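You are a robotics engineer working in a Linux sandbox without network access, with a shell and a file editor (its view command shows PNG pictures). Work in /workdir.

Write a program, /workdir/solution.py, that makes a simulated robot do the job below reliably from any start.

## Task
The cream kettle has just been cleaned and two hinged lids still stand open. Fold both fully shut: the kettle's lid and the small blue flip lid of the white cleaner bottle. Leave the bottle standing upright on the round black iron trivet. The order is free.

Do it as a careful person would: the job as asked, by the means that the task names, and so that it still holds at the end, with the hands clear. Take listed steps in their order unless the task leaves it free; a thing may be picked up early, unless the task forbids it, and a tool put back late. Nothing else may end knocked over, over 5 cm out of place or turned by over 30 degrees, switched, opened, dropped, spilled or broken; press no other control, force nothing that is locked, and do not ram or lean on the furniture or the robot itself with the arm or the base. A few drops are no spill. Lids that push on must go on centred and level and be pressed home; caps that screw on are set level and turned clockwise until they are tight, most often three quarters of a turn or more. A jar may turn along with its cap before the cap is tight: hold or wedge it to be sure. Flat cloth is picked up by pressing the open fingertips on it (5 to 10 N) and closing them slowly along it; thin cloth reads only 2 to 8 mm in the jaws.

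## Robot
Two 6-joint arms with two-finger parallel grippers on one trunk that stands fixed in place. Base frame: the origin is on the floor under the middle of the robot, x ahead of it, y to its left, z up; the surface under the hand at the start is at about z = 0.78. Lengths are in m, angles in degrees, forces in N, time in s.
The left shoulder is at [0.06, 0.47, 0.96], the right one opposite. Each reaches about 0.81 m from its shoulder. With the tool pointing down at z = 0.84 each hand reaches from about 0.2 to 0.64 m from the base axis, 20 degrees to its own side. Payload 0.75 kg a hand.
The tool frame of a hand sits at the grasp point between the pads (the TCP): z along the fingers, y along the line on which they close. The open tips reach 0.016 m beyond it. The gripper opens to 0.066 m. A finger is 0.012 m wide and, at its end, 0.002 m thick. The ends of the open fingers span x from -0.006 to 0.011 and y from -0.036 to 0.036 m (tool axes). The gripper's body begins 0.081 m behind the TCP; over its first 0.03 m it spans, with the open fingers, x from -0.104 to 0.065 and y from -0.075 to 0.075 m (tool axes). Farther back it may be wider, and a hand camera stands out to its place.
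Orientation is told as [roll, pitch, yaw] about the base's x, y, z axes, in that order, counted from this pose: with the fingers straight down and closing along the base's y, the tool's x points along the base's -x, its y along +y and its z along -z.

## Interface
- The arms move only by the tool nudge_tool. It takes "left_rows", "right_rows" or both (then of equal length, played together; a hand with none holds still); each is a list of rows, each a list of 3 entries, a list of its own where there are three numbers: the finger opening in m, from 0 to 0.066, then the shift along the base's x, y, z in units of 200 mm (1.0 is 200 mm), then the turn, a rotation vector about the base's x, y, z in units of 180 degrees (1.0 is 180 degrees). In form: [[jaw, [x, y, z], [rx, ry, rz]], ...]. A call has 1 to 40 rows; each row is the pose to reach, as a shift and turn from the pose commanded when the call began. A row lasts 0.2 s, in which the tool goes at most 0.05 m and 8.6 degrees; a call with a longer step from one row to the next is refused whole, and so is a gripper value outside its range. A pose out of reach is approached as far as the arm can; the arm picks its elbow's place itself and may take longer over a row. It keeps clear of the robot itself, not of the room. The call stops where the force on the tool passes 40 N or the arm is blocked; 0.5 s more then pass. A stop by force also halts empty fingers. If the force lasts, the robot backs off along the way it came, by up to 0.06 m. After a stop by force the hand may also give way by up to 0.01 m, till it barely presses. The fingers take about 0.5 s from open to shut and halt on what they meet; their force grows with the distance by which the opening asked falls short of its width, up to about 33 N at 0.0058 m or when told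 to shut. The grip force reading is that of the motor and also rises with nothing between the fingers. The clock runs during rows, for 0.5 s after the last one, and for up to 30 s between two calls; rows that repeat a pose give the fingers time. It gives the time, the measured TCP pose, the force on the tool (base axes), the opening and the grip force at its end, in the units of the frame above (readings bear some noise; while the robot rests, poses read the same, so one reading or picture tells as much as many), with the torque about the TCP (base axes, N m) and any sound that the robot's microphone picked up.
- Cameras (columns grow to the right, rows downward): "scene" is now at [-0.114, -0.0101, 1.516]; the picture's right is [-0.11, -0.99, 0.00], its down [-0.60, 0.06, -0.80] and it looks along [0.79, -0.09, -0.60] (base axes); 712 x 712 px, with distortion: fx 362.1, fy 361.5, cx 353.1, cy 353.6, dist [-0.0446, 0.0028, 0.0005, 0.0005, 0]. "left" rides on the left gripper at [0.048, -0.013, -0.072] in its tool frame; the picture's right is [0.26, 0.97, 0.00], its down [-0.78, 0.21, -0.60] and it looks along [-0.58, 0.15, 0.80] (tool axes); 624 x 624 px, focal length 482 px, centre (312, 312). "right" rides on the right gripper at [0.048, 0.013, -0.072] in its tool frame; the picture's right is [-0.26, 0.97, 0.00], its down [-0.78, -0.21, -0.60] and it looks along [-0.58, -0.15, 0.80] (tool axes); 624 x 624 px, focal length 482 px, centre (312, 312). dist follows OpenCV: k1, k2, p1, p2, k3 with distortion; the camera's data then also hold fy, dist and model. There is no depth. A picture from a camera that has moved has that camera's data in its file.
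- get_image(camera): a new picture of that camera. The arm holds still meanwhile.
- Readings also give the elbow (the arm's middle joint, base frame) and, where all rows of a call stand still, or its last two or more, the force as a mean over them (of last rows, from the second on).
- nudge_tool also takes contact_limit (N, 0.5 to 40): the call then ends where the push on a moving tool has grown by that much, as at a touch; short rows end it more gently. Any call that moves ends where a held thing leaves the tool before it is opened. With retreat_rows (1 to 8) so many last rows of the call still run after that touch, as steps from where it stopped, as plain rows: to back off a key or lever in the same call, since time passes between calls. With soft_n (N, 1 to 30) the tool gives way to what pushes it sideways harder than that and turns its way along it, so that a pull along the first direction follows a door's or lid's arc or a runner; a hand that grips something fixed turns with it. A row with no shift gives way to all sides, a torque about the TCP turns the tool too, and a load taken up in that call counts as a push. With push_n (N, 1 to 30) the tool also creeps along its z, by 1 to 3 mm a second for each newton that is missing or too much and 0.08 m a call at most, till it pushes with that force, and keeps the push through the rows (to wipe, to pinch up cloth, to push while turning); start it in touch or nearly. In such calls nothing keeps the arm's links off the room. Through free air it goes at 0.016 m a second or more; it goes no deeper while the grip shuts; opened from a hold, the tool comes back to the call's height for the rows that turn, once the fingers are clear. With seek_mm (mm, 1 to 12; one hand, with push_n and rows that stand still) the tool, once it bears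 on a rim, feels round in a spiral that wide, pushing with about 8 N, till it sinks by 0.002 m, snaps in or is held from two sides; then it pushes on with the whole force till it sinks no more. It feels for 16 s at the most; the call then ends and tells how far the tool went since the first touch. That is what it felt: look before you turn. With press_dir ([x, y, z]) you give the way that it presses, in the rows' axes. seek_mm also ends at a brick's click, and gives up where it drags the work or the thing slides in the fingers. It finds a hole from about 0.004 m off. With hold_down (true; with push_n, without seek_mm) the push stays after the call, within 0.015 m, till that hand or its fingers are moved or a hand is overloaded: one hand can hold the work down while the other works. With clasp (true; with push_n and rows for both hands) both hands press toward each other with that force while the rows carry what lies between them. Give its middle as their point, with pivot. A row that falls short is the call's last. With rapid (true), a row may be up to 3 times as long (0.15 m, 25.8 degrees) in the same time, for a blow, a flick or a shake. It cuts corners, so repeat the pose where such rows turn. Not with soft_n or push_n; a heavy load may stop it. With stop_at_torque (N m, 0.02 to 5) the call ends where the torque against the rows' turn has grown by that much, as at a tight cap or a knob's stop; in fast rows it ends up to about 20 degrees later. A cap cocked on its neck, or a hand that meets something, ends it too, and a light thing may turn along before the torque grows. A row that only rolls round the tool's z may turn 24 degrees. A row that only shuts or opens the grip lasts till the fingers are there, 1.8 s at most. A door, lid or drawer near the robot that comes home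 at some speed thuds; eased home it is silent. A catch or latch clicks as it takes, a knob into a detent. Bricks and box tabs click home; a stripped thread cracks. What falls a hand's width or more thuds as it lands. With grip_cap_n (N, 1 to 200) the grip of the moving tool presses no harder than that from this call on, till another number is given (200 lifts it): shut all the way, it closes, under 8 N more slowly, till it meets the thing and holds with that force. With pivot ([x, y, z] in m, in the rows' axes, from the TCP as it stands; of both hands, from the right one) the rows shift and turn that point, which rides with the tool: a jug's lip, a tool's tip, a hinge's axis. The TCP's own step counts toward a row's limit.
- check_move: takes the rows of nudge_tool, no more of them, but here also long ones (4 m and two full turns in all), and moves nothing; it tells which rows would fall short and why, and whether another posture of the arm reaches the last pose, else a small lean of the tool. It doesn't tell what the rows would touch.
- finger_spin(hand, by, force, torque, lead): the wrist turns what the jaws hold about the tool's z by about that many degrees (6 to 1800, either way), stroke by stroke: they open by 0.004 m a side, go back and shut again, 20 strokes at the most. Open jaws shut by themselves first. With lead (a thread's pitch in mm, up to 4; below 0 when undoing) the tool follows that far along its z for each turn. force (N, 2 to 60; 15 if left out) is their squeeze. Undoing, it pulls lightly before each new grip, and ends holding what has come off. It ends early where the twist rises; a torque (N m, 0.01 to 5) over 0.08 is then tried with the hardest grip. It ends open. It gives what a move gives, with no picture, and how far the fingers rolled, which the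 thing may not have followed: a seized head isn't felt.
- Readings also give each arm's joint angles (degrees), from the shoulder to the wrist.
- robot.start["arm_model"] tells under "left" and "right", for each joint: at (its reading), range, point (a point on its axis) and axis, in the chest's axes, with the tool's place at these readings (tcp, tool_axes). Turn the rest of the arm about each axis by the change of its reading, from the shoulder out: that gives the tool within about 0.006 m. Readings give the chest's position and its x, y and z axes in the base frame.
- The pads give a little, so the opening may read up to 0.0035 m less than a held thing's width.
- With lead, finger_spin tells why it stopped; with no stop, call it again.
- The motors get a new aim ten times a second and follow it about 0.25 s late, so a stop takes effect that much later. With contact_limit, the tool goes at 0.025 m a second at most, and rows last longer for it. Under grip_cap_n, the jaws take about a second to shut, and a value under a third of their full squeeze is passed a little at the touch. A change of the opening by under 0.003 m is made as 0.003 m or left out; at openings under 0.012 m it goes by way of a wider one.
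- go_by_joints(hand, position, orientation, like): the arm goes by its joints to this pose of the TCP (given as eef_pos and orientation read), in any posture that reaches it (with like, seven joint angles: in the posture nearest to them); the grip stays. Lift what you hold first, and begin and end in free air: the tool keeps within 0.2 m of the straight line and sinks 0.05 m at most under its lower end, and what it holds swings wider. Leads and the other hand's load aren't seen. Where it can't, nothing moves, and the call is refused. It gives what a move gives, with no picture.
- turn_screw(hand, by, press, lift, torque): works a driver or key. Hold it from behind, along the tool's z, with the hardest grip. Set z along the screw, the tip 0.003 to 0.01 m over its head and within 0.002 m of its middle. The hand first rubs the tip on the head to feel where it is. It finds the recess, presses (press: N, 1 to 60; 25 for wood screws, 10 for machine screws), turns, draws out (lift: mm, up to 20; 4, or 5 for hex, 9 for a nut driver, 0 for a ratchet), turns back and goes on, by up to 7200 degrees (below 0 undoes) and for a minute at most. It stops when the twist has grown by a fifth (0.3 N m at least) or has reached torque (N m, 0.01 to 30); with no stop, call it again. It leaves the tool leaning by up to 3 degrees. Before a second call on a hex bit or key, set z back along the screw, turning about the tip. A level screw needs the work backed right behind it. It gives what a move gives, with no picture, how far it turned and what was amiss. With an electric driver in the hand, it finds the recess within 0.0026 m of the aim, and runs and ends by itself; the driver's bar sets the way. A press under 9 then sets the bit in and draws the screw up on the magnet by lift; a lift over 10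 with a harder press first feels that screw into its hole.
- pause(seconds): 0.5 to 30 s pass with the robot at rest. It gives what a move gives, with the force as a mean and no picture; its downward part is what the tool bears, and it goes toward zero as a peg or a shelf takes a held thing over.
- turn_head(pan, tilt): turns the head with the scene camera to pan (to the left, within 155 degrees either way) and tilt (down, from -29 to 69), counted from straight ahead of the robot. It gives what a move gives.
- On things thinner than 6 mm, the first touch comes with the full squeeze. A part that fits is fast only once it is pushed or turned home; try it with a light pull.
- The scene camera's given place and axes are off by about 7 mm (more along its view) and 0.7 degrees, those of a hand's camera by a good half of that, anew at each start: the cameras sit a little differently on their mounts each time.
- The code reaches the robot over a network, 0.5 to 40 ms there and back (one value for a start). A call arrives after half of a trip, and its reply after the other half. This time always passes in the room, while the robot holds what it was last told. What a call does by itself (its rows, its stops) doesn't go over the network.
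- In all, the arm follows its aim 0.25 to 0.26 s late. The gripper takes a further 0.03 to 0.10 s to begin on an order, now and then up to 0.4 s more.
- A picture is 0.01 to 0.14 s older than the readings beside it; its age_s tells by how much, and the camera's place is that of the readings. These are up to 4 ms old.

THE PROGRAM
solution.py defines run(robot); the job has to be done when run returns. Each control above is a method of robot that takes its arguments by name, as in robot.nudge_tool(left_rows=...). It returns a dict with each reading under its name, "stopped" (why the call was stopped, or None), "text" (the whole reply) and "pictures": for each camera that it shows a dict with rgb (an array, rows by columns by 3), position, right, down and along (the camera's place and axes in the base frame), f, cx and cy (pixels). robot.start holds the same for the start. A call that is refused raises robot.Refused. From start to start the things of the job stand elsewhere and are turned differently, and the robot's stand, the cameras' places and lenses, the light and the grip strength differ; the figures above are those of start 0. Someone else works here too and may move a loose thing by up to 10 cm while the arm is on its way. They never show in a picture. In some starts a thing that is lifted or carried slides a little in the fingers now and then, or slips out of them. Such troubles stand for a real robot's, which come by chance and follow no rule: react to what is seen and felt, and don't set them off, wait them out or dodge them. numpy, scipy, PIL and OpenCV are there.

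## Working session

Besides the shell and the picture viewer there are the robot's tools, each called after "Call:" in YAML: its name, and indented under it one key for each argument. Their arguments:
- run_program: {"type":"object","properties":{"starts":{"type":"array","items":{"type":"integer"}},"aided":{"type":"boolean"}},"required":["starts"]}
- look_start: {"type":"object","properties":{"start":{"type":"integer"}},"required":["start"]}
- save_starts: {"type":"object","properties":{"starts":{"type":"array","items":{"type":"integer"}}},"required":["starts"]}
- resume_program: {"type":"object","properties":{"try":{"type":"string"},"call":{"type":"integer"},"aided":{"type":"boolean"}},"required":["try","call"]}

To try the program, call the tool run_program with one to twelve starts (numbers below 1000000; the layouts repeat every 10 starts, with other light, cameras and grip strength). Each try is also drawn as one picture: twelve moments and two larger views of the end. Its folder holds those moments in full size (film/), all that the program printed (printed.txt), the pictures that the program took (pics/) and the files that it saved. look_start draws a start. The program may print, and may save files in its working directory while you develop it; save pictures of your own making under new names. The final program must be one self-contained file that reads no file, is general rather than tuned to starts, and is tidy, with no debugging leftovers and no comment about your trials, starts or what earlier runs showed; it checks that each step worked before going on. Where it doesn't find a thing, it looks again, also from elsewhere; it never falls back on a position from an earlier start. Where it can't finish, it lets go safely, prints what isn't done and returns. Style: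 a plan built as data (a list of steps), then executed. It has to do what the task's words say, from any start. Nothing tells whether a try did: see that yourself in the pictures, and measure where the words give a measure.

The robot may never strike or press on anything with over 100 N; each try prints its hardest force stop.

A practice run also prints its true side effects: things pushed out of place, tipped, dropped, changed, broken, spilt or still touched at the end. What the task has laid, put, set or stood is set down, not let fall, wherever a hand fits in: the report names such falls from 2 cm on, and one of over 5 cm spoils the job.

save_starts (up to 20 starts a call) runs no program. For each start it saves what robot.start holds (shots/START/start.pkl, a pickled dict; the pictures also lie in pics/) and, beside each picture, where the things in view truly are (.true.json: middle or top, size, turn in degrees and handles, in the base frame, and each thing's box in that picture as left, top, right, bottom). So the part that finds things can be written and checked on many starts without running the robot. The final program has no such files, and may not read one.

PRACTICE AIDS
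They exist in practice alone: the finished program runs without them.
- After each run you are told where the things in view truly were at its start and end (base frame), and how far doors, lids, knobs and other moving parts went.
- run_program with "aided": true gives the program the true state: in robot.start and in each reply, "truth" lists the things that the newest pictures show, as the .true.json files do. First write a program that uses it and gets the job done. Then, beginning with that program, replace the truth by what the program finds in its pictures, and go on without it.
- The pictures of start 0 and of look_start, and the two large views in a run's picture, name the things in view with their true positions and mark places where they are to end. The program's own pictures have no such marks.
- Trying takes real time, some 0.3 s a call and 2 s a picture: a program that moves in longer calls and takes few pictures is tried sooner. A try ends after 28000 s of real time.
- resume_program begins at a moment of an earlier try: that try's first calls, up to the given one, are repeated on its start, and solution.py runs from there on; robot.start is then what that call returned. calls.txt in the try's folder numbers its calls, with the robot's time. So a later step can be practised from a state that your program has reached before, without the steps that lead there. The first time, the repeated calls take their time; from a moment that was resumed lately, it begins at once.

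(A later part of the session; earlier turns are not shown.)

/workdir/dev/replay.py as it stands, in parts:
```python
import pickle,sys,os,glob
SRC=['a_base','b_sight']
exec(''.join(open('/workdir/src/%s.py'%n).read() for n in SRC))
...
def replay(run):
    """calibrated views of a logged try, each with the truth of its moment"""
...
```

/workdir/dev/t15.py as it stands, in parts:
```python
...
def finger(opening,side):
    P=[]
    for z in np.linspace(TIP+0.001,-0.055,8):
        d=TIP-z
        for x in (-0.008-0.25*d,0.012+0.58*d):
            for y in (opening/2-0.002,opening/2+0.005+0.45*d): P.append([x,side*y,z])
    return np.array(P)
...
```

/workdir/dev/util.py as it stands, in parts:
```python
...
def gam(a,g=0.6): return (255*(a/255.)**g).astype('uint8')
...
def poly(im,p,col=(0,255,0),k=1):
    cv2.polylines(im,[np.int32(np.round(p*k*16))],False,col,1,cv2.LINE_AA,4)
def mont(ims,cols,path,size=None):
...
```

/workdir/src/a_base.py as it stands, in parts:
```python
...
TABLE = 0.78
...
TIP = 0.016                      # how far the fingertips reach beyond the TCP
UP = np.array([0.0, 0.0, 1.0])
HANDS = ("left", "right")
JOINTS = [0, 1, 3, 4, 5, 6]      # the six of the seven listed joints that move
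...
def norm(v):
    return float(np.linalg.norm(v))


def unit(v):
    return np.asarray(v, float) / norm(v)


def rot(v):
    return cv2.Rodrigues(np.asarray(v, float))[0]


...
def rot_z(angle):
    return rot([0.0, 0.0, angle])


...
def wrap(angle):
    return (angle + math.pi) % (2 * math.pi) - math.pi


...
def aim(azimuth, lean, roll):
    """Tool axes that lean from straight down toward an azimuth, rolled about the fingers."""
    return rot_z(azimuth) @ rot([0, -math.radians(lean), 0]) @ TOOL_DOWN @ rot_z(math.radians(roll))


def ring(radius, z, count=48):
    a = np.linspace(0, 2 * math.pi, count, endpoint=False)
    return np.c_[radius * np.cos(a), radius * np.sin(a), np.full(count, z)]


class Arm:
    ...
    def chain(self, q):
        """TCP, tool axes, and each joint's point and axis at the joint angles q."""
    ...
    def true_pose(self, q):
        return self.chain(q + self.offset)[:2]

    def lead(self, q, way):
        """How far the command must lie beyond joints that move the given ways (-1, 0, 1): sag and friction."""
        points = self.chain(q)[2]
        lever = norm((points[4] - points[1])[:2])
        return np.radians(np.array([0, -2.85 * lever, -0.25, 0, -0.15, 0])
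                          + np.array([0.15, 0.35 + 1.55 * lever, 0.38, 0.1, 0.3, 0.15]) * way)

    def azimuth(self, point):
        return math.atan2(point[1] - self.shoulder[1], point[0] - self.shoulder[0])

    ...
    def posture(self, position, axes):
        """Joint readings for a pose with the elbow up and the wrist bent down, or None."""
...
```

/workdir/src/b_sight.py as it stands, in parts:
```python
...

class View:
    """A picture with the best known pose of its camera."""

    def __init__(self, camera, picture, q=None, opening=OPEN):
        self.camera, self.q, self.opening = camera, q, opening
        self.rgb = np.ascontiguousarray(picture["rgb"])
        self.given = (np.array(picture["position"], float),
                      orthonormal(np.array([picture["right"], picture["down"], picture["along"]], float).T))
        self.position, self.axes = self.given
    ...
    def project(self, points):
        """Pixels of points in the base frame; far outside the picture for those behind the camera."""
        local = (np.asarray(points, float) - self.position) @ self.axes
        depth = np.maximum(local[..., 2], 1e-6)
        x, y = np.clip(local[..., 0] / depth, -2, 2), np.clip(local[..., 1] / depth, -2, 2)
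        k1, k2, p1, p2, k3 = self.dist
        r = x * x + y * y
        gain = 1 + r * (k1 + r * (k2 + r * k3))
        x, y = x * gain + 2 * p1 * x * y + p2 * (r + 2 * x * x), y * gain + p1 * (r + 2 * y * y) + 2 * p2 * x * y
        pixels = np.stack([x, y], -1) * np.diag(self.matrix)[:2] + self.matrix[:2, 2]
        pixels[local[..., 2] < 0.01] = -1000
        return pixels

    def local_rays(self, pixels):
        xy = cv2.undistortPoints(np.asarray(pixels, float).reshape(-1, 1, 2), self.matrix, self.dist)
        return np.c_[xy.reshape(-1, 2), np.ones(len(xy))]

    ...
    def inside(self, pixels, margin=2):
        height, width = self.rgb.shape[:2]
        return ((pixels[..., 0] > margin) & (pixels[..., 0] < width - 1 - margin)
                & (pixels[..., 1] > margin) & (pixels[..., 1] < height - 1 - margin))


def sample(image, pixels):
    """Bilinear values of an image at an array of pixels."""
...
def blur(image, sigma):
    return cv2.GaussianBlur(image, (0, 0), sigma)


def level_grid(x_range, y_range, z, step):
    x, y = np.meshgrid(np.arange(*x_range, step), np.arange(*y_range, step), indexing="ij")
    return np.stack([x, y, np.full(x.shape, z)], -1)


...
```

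View /workdir/m0.png

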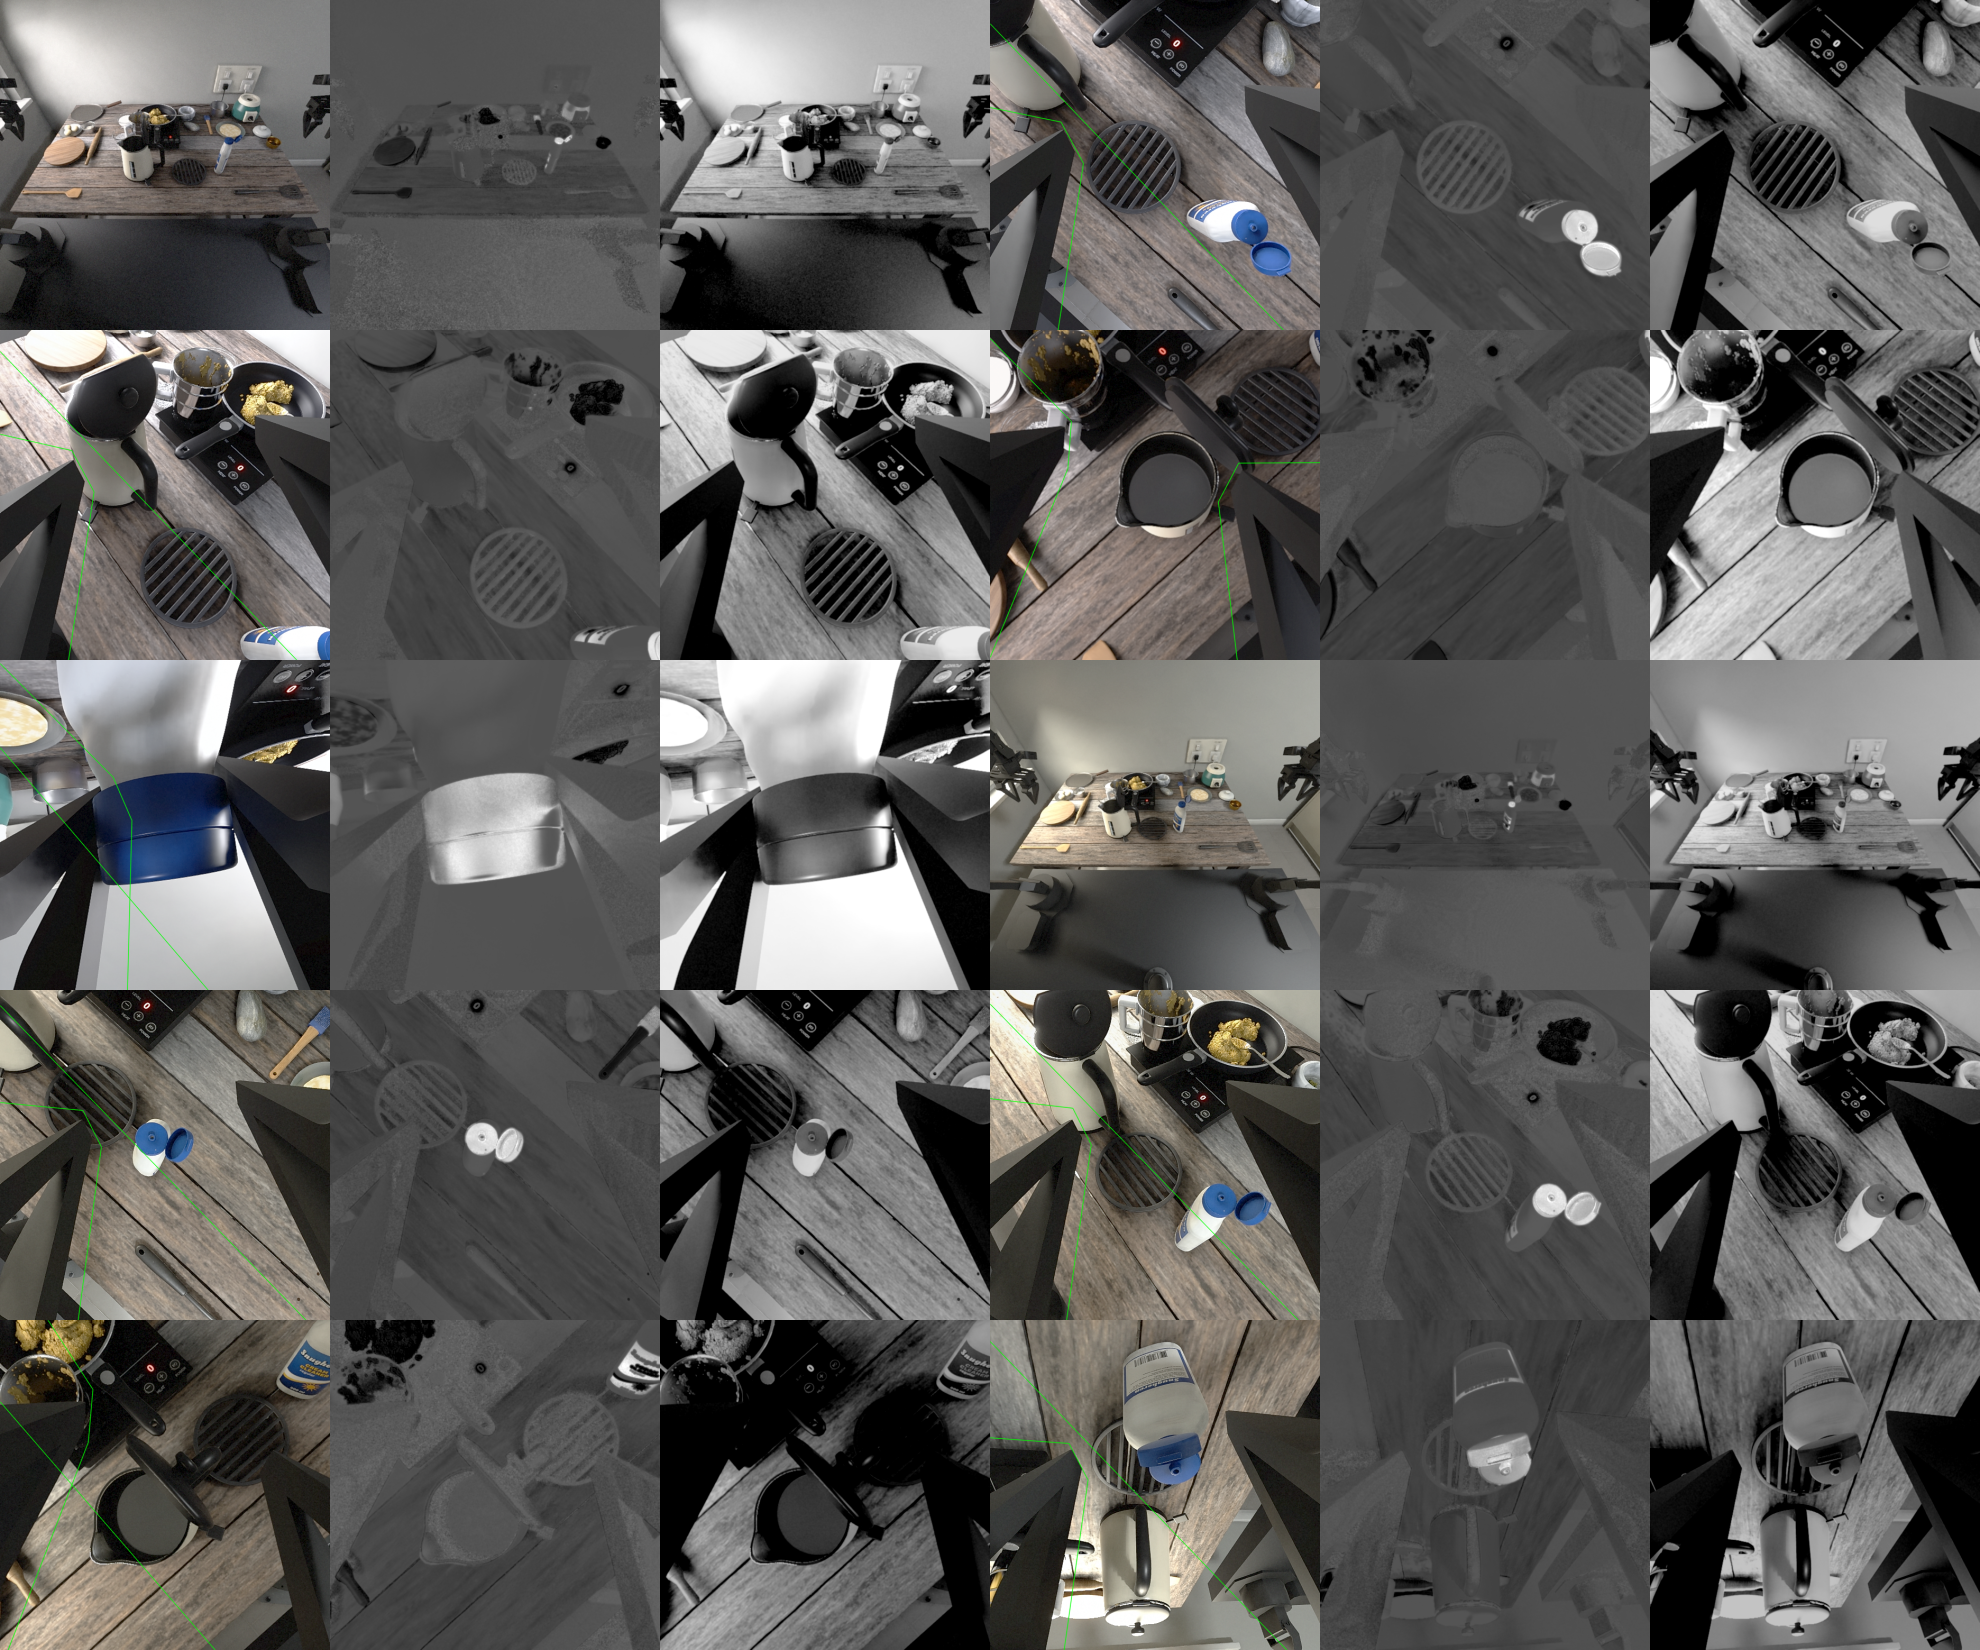

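```bash
cd /workdir; cat > src/c_find.py <<'E'


# --------------------------------------------------------------------------
# The things, found by fitting their outlines to the pictures
# --------------------------------------------------------------------------

BLUE, PALE, DARK, PLAIN = np.eye(4)      # what a part of a thing looks like
WORKPLACE = (0.24, 0.70), (-0.60, 0.60)


def evidence(view, hidden, table_colours):
    """Gives a view maps, fine to coarse, of how blue, pale, dark and plain it is beside the table's colour."""
    free = np.ones(view.rgb.shape[:2], np.uint8)
    for points in hidden:
        outline = view.outline(points)
        if outline is not None:
            cv2.fillConvexPoly(free, np.int32(outline), 0)
    log = np.log(blur(view.rgb.astype(np.float32), 0.7) + 6)
    pixels = view.project(level_grid((0.28, 0.62), (-0.45, 0.45), TABLE, 0.01))
    pixels = pixels[view.inside(pixels) & (sample(free, pixels) > 0)]
    if len(pixels) > 300:
        table_colours.append(np.median(sample(log, pixels), axis=0))
    log -= np.median(table_colours or log.reshape(-1, 3), axis=0)
    light = log.mean(2)
    blue = np.tanh((log[..., 2] - log[..., 0] - 0.7) / 0.2)
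    dark = np.tanh((-light - 0.45) / 0.5)
    pale = np.maximum(np.tanh((light - 0.35) / 0.35), 0.5 * blue)
    maps = np.dstack([blue, pale, dark, -dark, np.ones_like(blue)]) * free[..., None]
    view.maps = []
    for _ in range(5):
        view.maps.append(np.int8(100 * maps))
        height, width = maps.shape[0] // 2, maps.shape[1] // 2
        maps = maps[:2 * height, :2 * width].reshape(height, 2, width, 2, -1).mean((1, 3))


def drum(radius, bottom, top, count=24):
    return np.vstack([ring(radius, bottom, count), ring(radius, top, count)])


def rod(start, end, radius):
    ball = radius * np.vstack([np.eye(3), -np.eye(3)])
    return np.vstack([ball + start, ball + end])


@dataclass
class Thing:
    foot: np.ndarray
    axes: np.ndarray = field(default_factory=lambda: np.eye(3))
    lid: float = 0.0

    def at(self, points):
        return self.foot + np.asarray(points) @ self.axes.T

    def on_lid(self, angle, along, above):
        """A point of the lid, counted from its hinge, when the lid stands open by angle."""
        return self.at(self.HINGE + rot([0, -math.radians(angle), 0]) @ [along, 0, above])

    def lid_points(self):
        return self.at(self.HINGE + self.LID @ rot([0, -math.radians(self.lid), 0]).T)

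    def moved(self, x=0.0, y=0.0, yaw=0.0, lid=0.0, z=0.0, roll=0.0, pitch=0.0):
        """The thing shifted, and turned about its landmark."""
        axes = rot([roll, pitch, 0]) @ rot_z(yaw) @ self.axes
        return type(self)(self.at(self.MARK) + [x, y, z] - axes @ self.MARK, axes, float(np.clip(self.lid + lid, 0, 150)))


class Kettle(Thing):
    """Its x runs from the handle to the spout."""
    NAME, GRAIN, LOOK = "kettle", 0.003, DARK
    MARK = np.array([0.0, 0.0, 0.196])
    HINGE = np.array([-0.062, 0.0, 0.199])
    LID = np.minimum(drum(0.06, 0.0, 0.008) + [0.062, 0, 0], 0.1)
    WIDE_OPEN = 82.0
    HANDLE = [[-0.068, 0, 0.18], [-0.115, 0, 0.175], [-0.128, 0, 0.15], [-0.125, 0, 0.06], [-0.085, 0, 0.045]]
    BODY = [(DARK, drum(0.078, 0.0, 0.016)), (PALE, np.vstack([ring(0.078, 0.02, 24), ring(0.06, 0.196, 24)])),
            (DARK, np.vstack([ring(0.057, 0.197, 24), [[0.085, 0, 0.197]]]))]
    BODY += [(DARK, rod(start, end, 0.011)) for start, end in zip(HANDLE, HANDLE[1:])]

    def parts(self):
        return [(look, self.at(points)) for look, points in self.BODY] + [(DARK, self.lid_points())]


class Trivet(Thing):
    NAME, GRAIN, LOOK = "trivet", 0.003, DARK
    RADIUS, HEIGHT = 0.09, 0.018
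    MARK = np.array([0.0, 0.0, HEIGHT])
    BODY = [(PLAIN, ring(0.125, 0.0, 24)), (DARK, drum(RADIUS, 0.004, HEIGHT))]

    def parts(self):
        return [(look, self.at(points)) for look, points in self.BODY]


def oval(half_thick, half_wide, z):
    circle = ring(1.0, 0.0, 20)
    return np.sign(circle) * np.abs(circle) ** 0.7 * [half_thick, half_wide, 0] + [0, 0, z]


class Bottle(Thing):
    """Its x runs from the lid's hinge to the lid's tab, through the body's thin side."""
    NAME, GRAIN, LOOK = "bottle", 0.001, BLUE
    MARK = np.array([0.0, 0.0, 0.2])
    HINGE = np.array([-0.02, 0.0, 0.207])
    LID = drum(0.02, -0.002, 0.008) + [0.02, 0, 0]
    CAP = drum(0.02, 0.19, 0.205)
    BODY = np.vstack([oval(0.02, 0.036, 0.0), oval(0.023, 0.04, 0.015), oval(0.023, 0.04, 0.15), ring(0.016, 0.19, 20)])

    def parts(self):
        return [(0.15 * PALE, self.at(self.BODY)), (BLUE, self.at(self.CAP)), (BLUE, self.lid_points())]


def overlap(view, parts, mark, grain):
    """The areas at the mark's distance, for each look, that agree with the picture on balance, and that it shows."""
    scale = view.f / max(norm(mark - view.position), 0.04)
    level = int(np.clip(round(math.log2(scale * grain)), 0, len(view.maps) - 1))
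    maps, shrink = view.maps[level], 2 ** level
    parts = sorted(parts, key=lambda part: -norm(part[1].mean(0) - view.position))
    drawn = [(look, (outline + 0.5) / shrink - 0.5) for look, points in parts
             if (outline := view.outline(points)) is not None]
    corners = np.vstack([outline for _, outline in drawn] or [[-9, -9]])
    left, top = np.maximum(np.floor(corners.min(0)) - 1, 0).astype(int)
    right, bottom = np.maximum(np.ceil(corners.max(0)) + 2, 0).astype(int)
    window = maps[top:bottom, left:right]
    if not window.size:
        return np.zeros(4), np.zeros(4)
    canvas = np.zeros(window.shape[:2] + (4,), np.uint8)
    for look, outline in drawn:
        cv2.fillConvexPoly(canvas, np.int32((outline - [left, top]) * 16), (255 * look).tolist(), cv2.LINE_AA, 4)
    sums = canvas.reshape(-1, 4).T.astype(np.float32) @ window.reshape(-1, 5).astype(np.float32)
    sums *= (shrink / scale) ** 2 / (255 * 100)
    return sums.diagonal(), sums[:, 4]


def score(thing, views, mark=None, coarse=1):
    parts, mark = thing.parts(), thing.at(thing.MARK) if mark is None else mark
    return sum(overlap(view, parts, mark, coarse * thing.GRAIN)[0].sum() for view in views)


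def refine(thing, views, **steps):
    """The best fit near a guess; steps names what may change, and by about how much."""
    mark = thing.at(thing.MARK)
    for size in (1.0, 0.4):
        def varied(x, start=thing):
            return start.moved(**{name: step * value for (name, step), value in zip(steps.items(), x)})
        best = minimize(lambda x: -score(varied(x), views, mark), np.zeros(len(steps)), method="Nelder-Mead",
                        options={"initial_simplex": size * np.eye(len(steps) + 1, len(steps), -1),
                                 "xatol": 0.04, "fatol": 1.0, "maxfev": 50 * len(steps)})
        thing = varied(best.x)
    return thing


def spots(kind, views, height, spacing):
    """Places at a height where the views, on balance, show the look of a thing's landmark."""
    grid = level_grid(*WORKPLACE, height, spacing).reshape(-1, 3)
    votes = np.zeros(len(grid))
    for view in views:
        pixels = view.project(grid)
        votes += sample(view.maps[2][..., :4] @ np.float32(kind.LOOK), (pixels + 0.5) / 4 - 0.5) * view.inside(pixels)
    return grid[votes > 0.3 * max(votes.max(), 1)]


def best_of(guesses, views, count=1, coarse=2):
    """The best guesses that lie apart from each other."""
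    chosen = []
    for guess in sorted(guesses, key=lambda thing: -score(thing, views, coarse=coarse)):
        if len(chosen) < count and all(norm(guess.foot - other.foot) > 0.04 for other in chosen):
            chosen.append(guess)
    return chosen


def turns(count):
    return np.linspace(0, 2 * math.pi, count, endpoint=False)


def find_kettle(views):
    guesses = [Kettle(spot - Kettle.MARK) for spot in spots(Kettle, views, TABLE + Kettle.MARK[2], 0.025)]
    fits = []
    for guess in best_of(guesses, views, 2, 3):
        guess = refine(guess, views, x=0.015, y=0.015)
        options = [guess.moved(yaw=yaw, lid=lid) for yaw in turns(24) for lid in (0, Kettle.WIDE_OPEN)]
        fits.append(refine(best_of(options, views)[0], views, x=0.008, y=0.008, yaw=0.15))
    return best_of(fits, views, coarse=1)


def find_trivet(views):
    guesses = [Trivet(spot - Trivet.MARK) for spot in spots(Trivet, views, TABLE + Trivet.HEIGHT, 0.02)]
    return best_of([refine(guess, views, x=0.015, y=0.015) for guess in best_of(guesses, views, 2, 3)], views, coarse=1)


def find_standing_bottle(views, floor):
    guesses = [Bottle(spot - Bottle.MARK) for spot in spots(Bottle, views, floor + Bottle.MARK[2], 0.008)]
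    fits = []
    for guess in best_of(guesses, views, 2, 3):
        guess = refine(guess, views, x=0.008, y=0.008)
        options = [guess.moved(yaw=yaw, lid=lid) for yaw in turns(16) for lid in (0, 45, 90, 125)]
        fits.append(refine(best_of(options, views)[0], views, x=0.004, y=0.004, yaw=0.2, lid=15))
    return best_of(fits, views, coarse=1)
E
python - <<'E'
p='/workdir/src/b_sight.py'; s=open(p).read()
s=s.replace('''    def local_rays(''','''    def outline(self, points):
        """Outline in the picture of the convex body that points span, or None where it is behind the camera."""
        pixels = self.project(points)
        pixels = pixels[pixels[:, 0] != BEHIND]
        return cv2.convexHull(pixels.astype(np.float32))[:, 0] if len(pixels) > 2 else None

    def local_rays(''',1)
s=s.replace("pixels[local[..., 2] < 0.01] = -1000","pixels[local[..., 2] < 0.01] = BEHIND")
s=s.replace("class View:","BEHIND = -5000.0\n\n\nclass View:")
open(p,'w').write(s)
p='/workdir/src/a_base.py'; s=open(p).read()
s=s.replace('''    def lead(self''','''    def fingers(self, q, opening):
        """Points that span each finger."""
        tcp, tool = self.true_pose(q)
        points = np.array([[x, y, TIP + 0.001 - back] for back in np.linspace(0, 0.09, 10)
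                           for x in (-0.008 - 0.25 * back, min(0.012 + 0.58 * back, 0.04))
                           for y in (opening / 2 - 0.002, opening / 2 + 0.005 + 0.45 * back)])
        return [tcp + points * [1, side, 1] @ tool.T for side in (1, -1)]

    def links(self, q):
        """Points that span the gripper's body, the forearm and the upper arm."""
        tcp, tool, joints, _ = self.chain(q + self.offset)
        cube = np.array([[x, y, z] for x in (-1, 1) for y in (-1, 1) for z in (-1, 1)])
        body = tcp + (cube * [0.095, 0.09, 0.06] + [-0.015, 0, -0.12]) @ tool.T
        return [body] + [np.vstack([0.04 * cube + a, 0.04 * cube + b])
                         for a, b in ((tcp - 0.15 * tool[:, 2], joints[4]), joints[[4, 2]], joints[[2, 1]])]

    def lead(self''',1)
open(p,'w').write(s)
p='/workdir/dev/replay.py'; s=open(p).read()
s=s.replace("SRC=['a_base','b_sight']","SRC=['a_base','b_sight','c_find']")
s+='''
def shaded(run):
    L,V,arms=replay(run); st={}; cols={c:[] for c in ('scene','left','right')}; by={v.call:v for v in V}
    for i,(n,k,r) in enumerate(L):
        st.update(r)
        if i in by:
            v=by[i]; hid=[]
            for h in HANDS:
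                q=np.radians(st[h+'_joint angles'])[JOINTS]
                hid+=arms[h].fingers(q,st[h+'_opening'])+(arms[h].links(q) if h!=v.camera else [])
            evidence(v,hid,cols[v.camera])
    return L,V,arms
def true_things(T):
    b=T['cream cleaner']; B=Bottle(np.array(b['centre'])-UP*0.103,rot_z(math.radians(b['yaw']-90)),T['cream cleaner flip lid']['now'])
    Ld=T['kettle lid']; u=np.cross(UP,unit(Ld['axis'])); K=Kettle(np.array(Ld['pivot'])+0.062*u-0.199*UP,rot_z(math.atan2(u[1],u[0])),Ld['now'])
    t=T['trivet']; c=np.array(t.get('top',t.get('centre'))); c[2]=TABLE
    return K,Trivet(c),B
def diff(a,b):
    return '%s d %s yaw %+.0f lid %.0f/%.0f'%(a.NAME,((a.at(a.MARK)-b.at(b.MARK))*1e3).round(1),math.degrees(wrap(math.atan2(a.axes[1,0],a.axes[0,0])-math.atan2(b.axes[1,0],b.axes[0,0]))),a.lid,b.lid)
def show(v,things,p,half,size=320):
    c=v.project(np.array([p]))[0]; r=half*v.f/max((np.array(p)-v.position)@v.axes[:,2],0.03); k=size/(2*r)
    M=np.array([[k,0,size/2-k*c[0]],[0,k,size/2-k*c[1]]]); im=gam(v.rgb,0.6)
    im[v.maps[0][...,4]==0,0]//=3
    im=cv2.warpAffine(im,M,(size,size),flags=cv2.INTER_CUBIC)
    for t in things:
        for _,pts in t.parts():
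            o=v.outline(pts)
            if o is not None: poly(im,np.clip(np.r_[o,o[:1]]*k+M[:,2],-5000,5000))
    return im
def fills(t,views):
    o=[]
    for v in views:
        a,b=overlap(v,t.parts(),t.at(t.MARK),t.GRAIN); o.append('/'.join('%.2f'%(x/y) for x,y in zip(a,b) if y>1e-5)+'(%.0f)'%(b@t.LOOK*1e4))
    return ' '.join(o)
'''
open(p,'w').write(s)
E
cd dev; cat > t16.py <<'E'
exec(open('replay.py').read())
import time
ims=[]
for run in sys.argv[1:]:
    L,V,arms=shaded(run); S=V[:10]; K,T,B=true_things(S[-1].truth); out=[]
    for f,t in ((find_kettle,K),(find_trivet,T),(lambda v:find_standing_bottle(v,TABLE),B)):
        t0=time.time(); r=f(S)[0]; out.append(r); print(run,diff(r,t),'%.1fs'%(time.time()-t0),fills(r,S))
    ims+=[show(S[i],out,np.array([0.47,0.03,0.88]),0.33,400) for i in (0,2,3,7,8)]
mont(ims[:15],5,'/workdir/m0.png')
E
python t16.py 006_start2 006_start5 006_start4
```

```text
006_start2 kettle d [ 5.2 -0.2  0. ] yaw -1 lid 82/82 2.5s 0.23/0.65(175) (0) -0.11/0.75(112) -0.39/0.70(215) 0.90(5) 0.33/0.85(168) 0.19/0.34(175) 0.50/0.38(178) 0.32/0.69(168) 0.22/0.65(175)
006_start2 trivet d [-2.1  1.   0. ] yaw +0 lid 0/0 0.5s 0.86/0.00(224) 0.50/0.41(239) 0.56/0.32(268) 0.62/0.34(305) 0.65/0.29(286) -0.11(0) 0.77/-0.45(342) 0.74/-0.21(189) -0.34(0) 0.86/-0.01(224)
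006_start2 bottle d [ 4.7 -1.5  0. ] yaw -4 lid 117/120 1.4s 0.52/0.40(27) 0.78/0.76(20) 0.81/0.78(40) 0.98/0.79(4) 0.62(0) (0) 0.43(0) 0.79/0.70(38) (0) 0.52/0.39(27)
006_start5 kettle d [-9.4  4.2  0. ] yaw +0 lid 82/82 2.9s 0.54/0.67(179) (0) 0.02/0.70(71) 0.34/0.73(255) (0) 0.29/0.82(178) 0.12/0.31(166) 0.74/0.44(172) 0.71/0.59(142) 0.52/0.68(179)
006_start5 trivet d [-9.7  2.   0. ] yaw +0 lid 0/0 0.5s 0.88/-0.04(218) 0.40/0.63(23) 0.77/0.14(218) 0.71/0.13(248) 0.75/-0.05(116) 0.98/-0.47(99) 0.88/-0.12(246) 0.80/0.19(265) 0.83/0.19(216) 0.89/-0.07(218)
006_start5 bottle d [-7.1  5.8  0. ] yaw -4 lid 116/120 0.7s -0.18/0.14(30) 0.83/0.69(22) 0.79/0.68(26) 0.81/0.69(29) 0.83/0.71(24) (0) 0.36(0) 0.06/0.53(36) (0) -0.18/0.13(30)
006_start4 errors [ 0.  -0.5  0.4  1.7 -3.2  1.6] [-0.9  0.6 -1.9] [-1.  -0.3  0.5  1.3 -0.4  0.2] [-1.   0.5 -4.5]
006_start4 kettle d [ 3.6 -6.1  0. ] yaw -1 lid 82/82 2.5s 0.26/0.69(170) (0) -0.03/0.77(70) -0.37/0.64(243) (0) 0.19/0.80(184) -0.04/0.53(168) 0.43/0.44(100) 0.17/0.69(161) 0.23/0.70(170)
006_start4 trivet d [ -4.6 -10.4   0. ] yaw +0 lid 0/0 0.4s 0.90/-0.33(211) 0.32/0.42(196) 0.61/0.20(266) 0.67/0.18(249) 0.52/0.29(219) 0.98/-0.55(110) 0.96/-0.61(294) 0.89/-0.24(239) 0.97/-0.53(132) 0.91/-0.37(211)
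006_start4 bottle d [ 1.9 -2.3  0. ] yaw +1 lid 117/120 1.3s 0.49/0.39(30) 0.82/0.45(31) 0.74/0.68(28) 0.78/0.75(34) 0.78/0.50(32) (0) (0) 0.77/0.83(30) (0) 0.48/0.38(30)
```

View /workdir/m0.png

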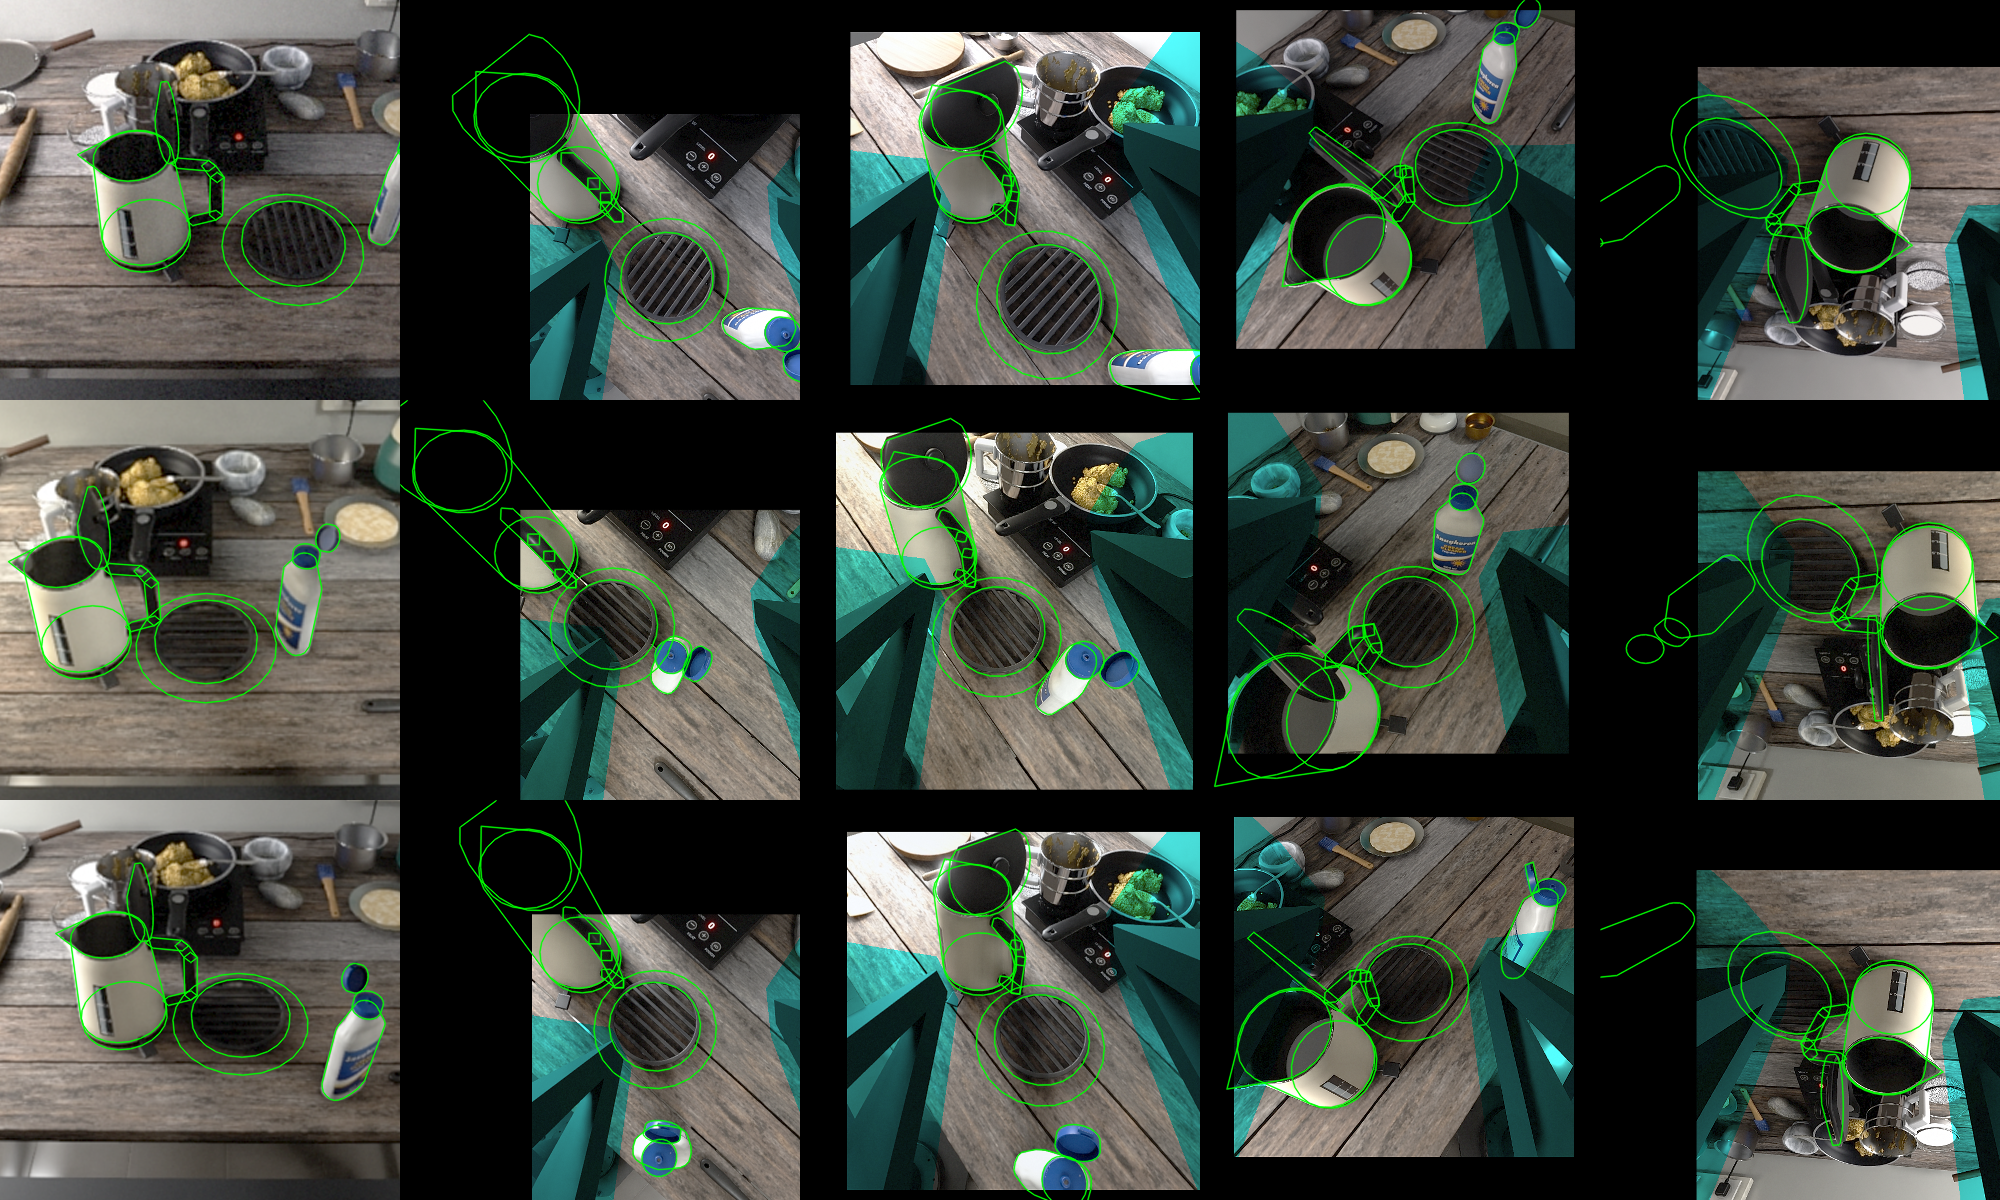

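```bash
cd /workdir; python - <<'E'
p='/workdir/src/a_base.py'; s=open(p).read()
s=s.replace('''for x in (-0.008 - 0.25 * back, min(0.012 + 0.58 * back, 0.04))
                           for y in (opening / 2 - 0.002, opening / 2 + 0.005 + 0.45 * back)])''','''for x in (-0.006 - 0.25 * back, min(0.006 + 0.45 * back, 0.035))
                           for y in (opening / 2 - 0.0015, opening / 2 + 0.004 + 0.45 * back)])''')
open(p,'w').write(s)
E
cd dev; cat > t17.py <<'E'
exec(open('replay.py').read())
ims=[]
for run in ('006_start2','006_start5'):
    L,V,arms=shaded(run)
    for i in (2,7,21 if run[-1]=='2' else 3):
        v=V[i]; im=gam(v.rgb,.6); im[v.maps[0][...,4]==0,0]//=3; ims.append(im)
mont(ims,6,'/workdir/m0.png',(330,330))
# lookout search
rng=np.random.default_rng(0)
pts={'cap':np.c_[rng.uniform(.3,.55,200),rng.uniform(-.35,-.08,200),np.full(200,.99)],'foot':np.c_[rng.uniform(.3,.55,200),rng.uniform(-.35,-.08,200),np.full(200,.8)],
 'triv':np.c_[rng.uniform(.4,.6,200),rng.uniform(-.13,.1,200),np.full(200,.8)],'ontriv':np.c_[rng.uniform(.43,.56,200),rng.uniform(-.1,.08,200),np.full(200,1.0)],'kettle':np.c_[rng.uniform(.4,.58,200),rng.uniform(.05,.3,200),rng.uniform(.8,1.08,200)]}
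for h,i in (('right',2),('left',7)):
    v=V[i]; arm=arms[h]; tcp,R=arm.true_pose(v.q); cp=(v.position-tcp)@R; ca=R.T@v.axes; res=[]
    for x in (0.2,0.25):
      for y in (0.33,0.38):
        for z in (1.21,1.26):
          for lean in (0,10,20,30):
            for roll in (-15,0,15,30,45):
                p=np.array([x,y*arm.side,z]); R=aim(arm.azimuth(p),lean,-roll*arm.side); q=arm.posture(p,R)
                if q is None: continue
                v.position=p+R@cp; v.axes=R@ca; s={}
                for k,P in pts.items():
                    px=v.project(P); s[k]=(v.inside(px,15)&(sample(np.float32(v.maps[0][...,4]),px)>50)).mean()
                res.append((sum(s.values())+s['ontriv'],x,y,z,lean,roll,np.degrees(q).round(),{k:round(float(a),2) for k,a in s.items()}))
    res.sort(key=lambda r:-r[0])
    for r in res[:6]: print(h,*r)
E
python t17.py
```

```text
right 5.85 0.2 0.33 1.26 10 -15 [ 45. -23.  73.  -1. 119. -18.] {'cap': 0.85, 'foot': 0.99, 'triv': 1.0, 'ontriv': 1.0, 'kettle': 1.0}
right 5.795 0.2 0.33 1.21 20 -15 [ 45. -35.  94.  -1. 100. -18.] {'cap': 0.9, 'foot': 0.9, 'triv': 1.0, 'ontriv': 1.0, 'kettle': 0.99}
right 5.795 0.2 0.33 1.26 20 -15 [ 45. -30.  79.  -1. 109. -18.] {'cap': 0.98, 'foot': 0.82, 'triv': 1.0, 'ontriv': 1.0, 'kettle': 0.99}
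right 5.75 0.2 0.33 1.21 10 -15 [ 45. -29.  88.  -1. 109. -18.] {'cap': 0.75, 'foot': 1.0, 'triv': 1.0, 'ontriv': 1.0, 'kettle': 1.0}
right 5.525 0.2 0.33 1.21 0 -15 [ 45. -23.  83.  -1. 118. -18.] {'cap': 0.69, 'foot': 0.94, 'triv': 1.0, 'ontriv': 1.0, 'kettle': 0.9}
right 5.5 0.25 0.33 1.21 0 -15 [ 37. -16.  78.  -1. 117. -18.] {'cap': 0.84, 'foot': 0.99, 'triv': 1.0, 'ontriv': 1.0, 'kettle': 0.67}
left 5.72 0.2 0.33 1.21 0 -15 [ 45. -22.  82.   2. 119. -11.] {'cap': 0.88, 'foot': 0.97, 'triv': 1.0, 'ontriv': 1.0, 'kettle': 0.87}
left 5.715 0.2 0.33 1.26 10 -15 [ 45. -23.  71.   2. 120. -11.] {'cap': 0.9, 'foot': 0.88, 'triv': 1.0, 'ontriv': 1.0, 'kettle': 0.94}
left 5.685 0.2 0.33 1.21 10 -15 [ 45. -28.  87.   2. 110. -11.] {'cap': 0.91, 'foot': 0.89, 'triv': 1.0, 'ontriv': 1.0, 'kettle': 0.89}
left 5.465 0.2 0.33 1.21 20 -15 [ 45. -35.  92.   2. 100. -11.] {'cap': 0.8, 'foot': 0.71, 'triv': 1.0, 'ontriv': 1.0, 'kettle': 0.95}
left 5.46 0.2 0.33 1.26 20 -15 [ 45. -29.  77.   2. 110. -11.] {'cap': 0.78, 'foot': 0.7, 'triv': 1.0, 'ontriv': 1.0, 'kettle': 0.97}
left 5.275 0.2 0.33 1.21 30 -15 [ 45. -41.  99.   2.  91. -11.] {'cap': 0.69, 'foot': 0.62, 'triv': 1.0, 'ontriv': 1.0, 'kettle': 0.97}
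```

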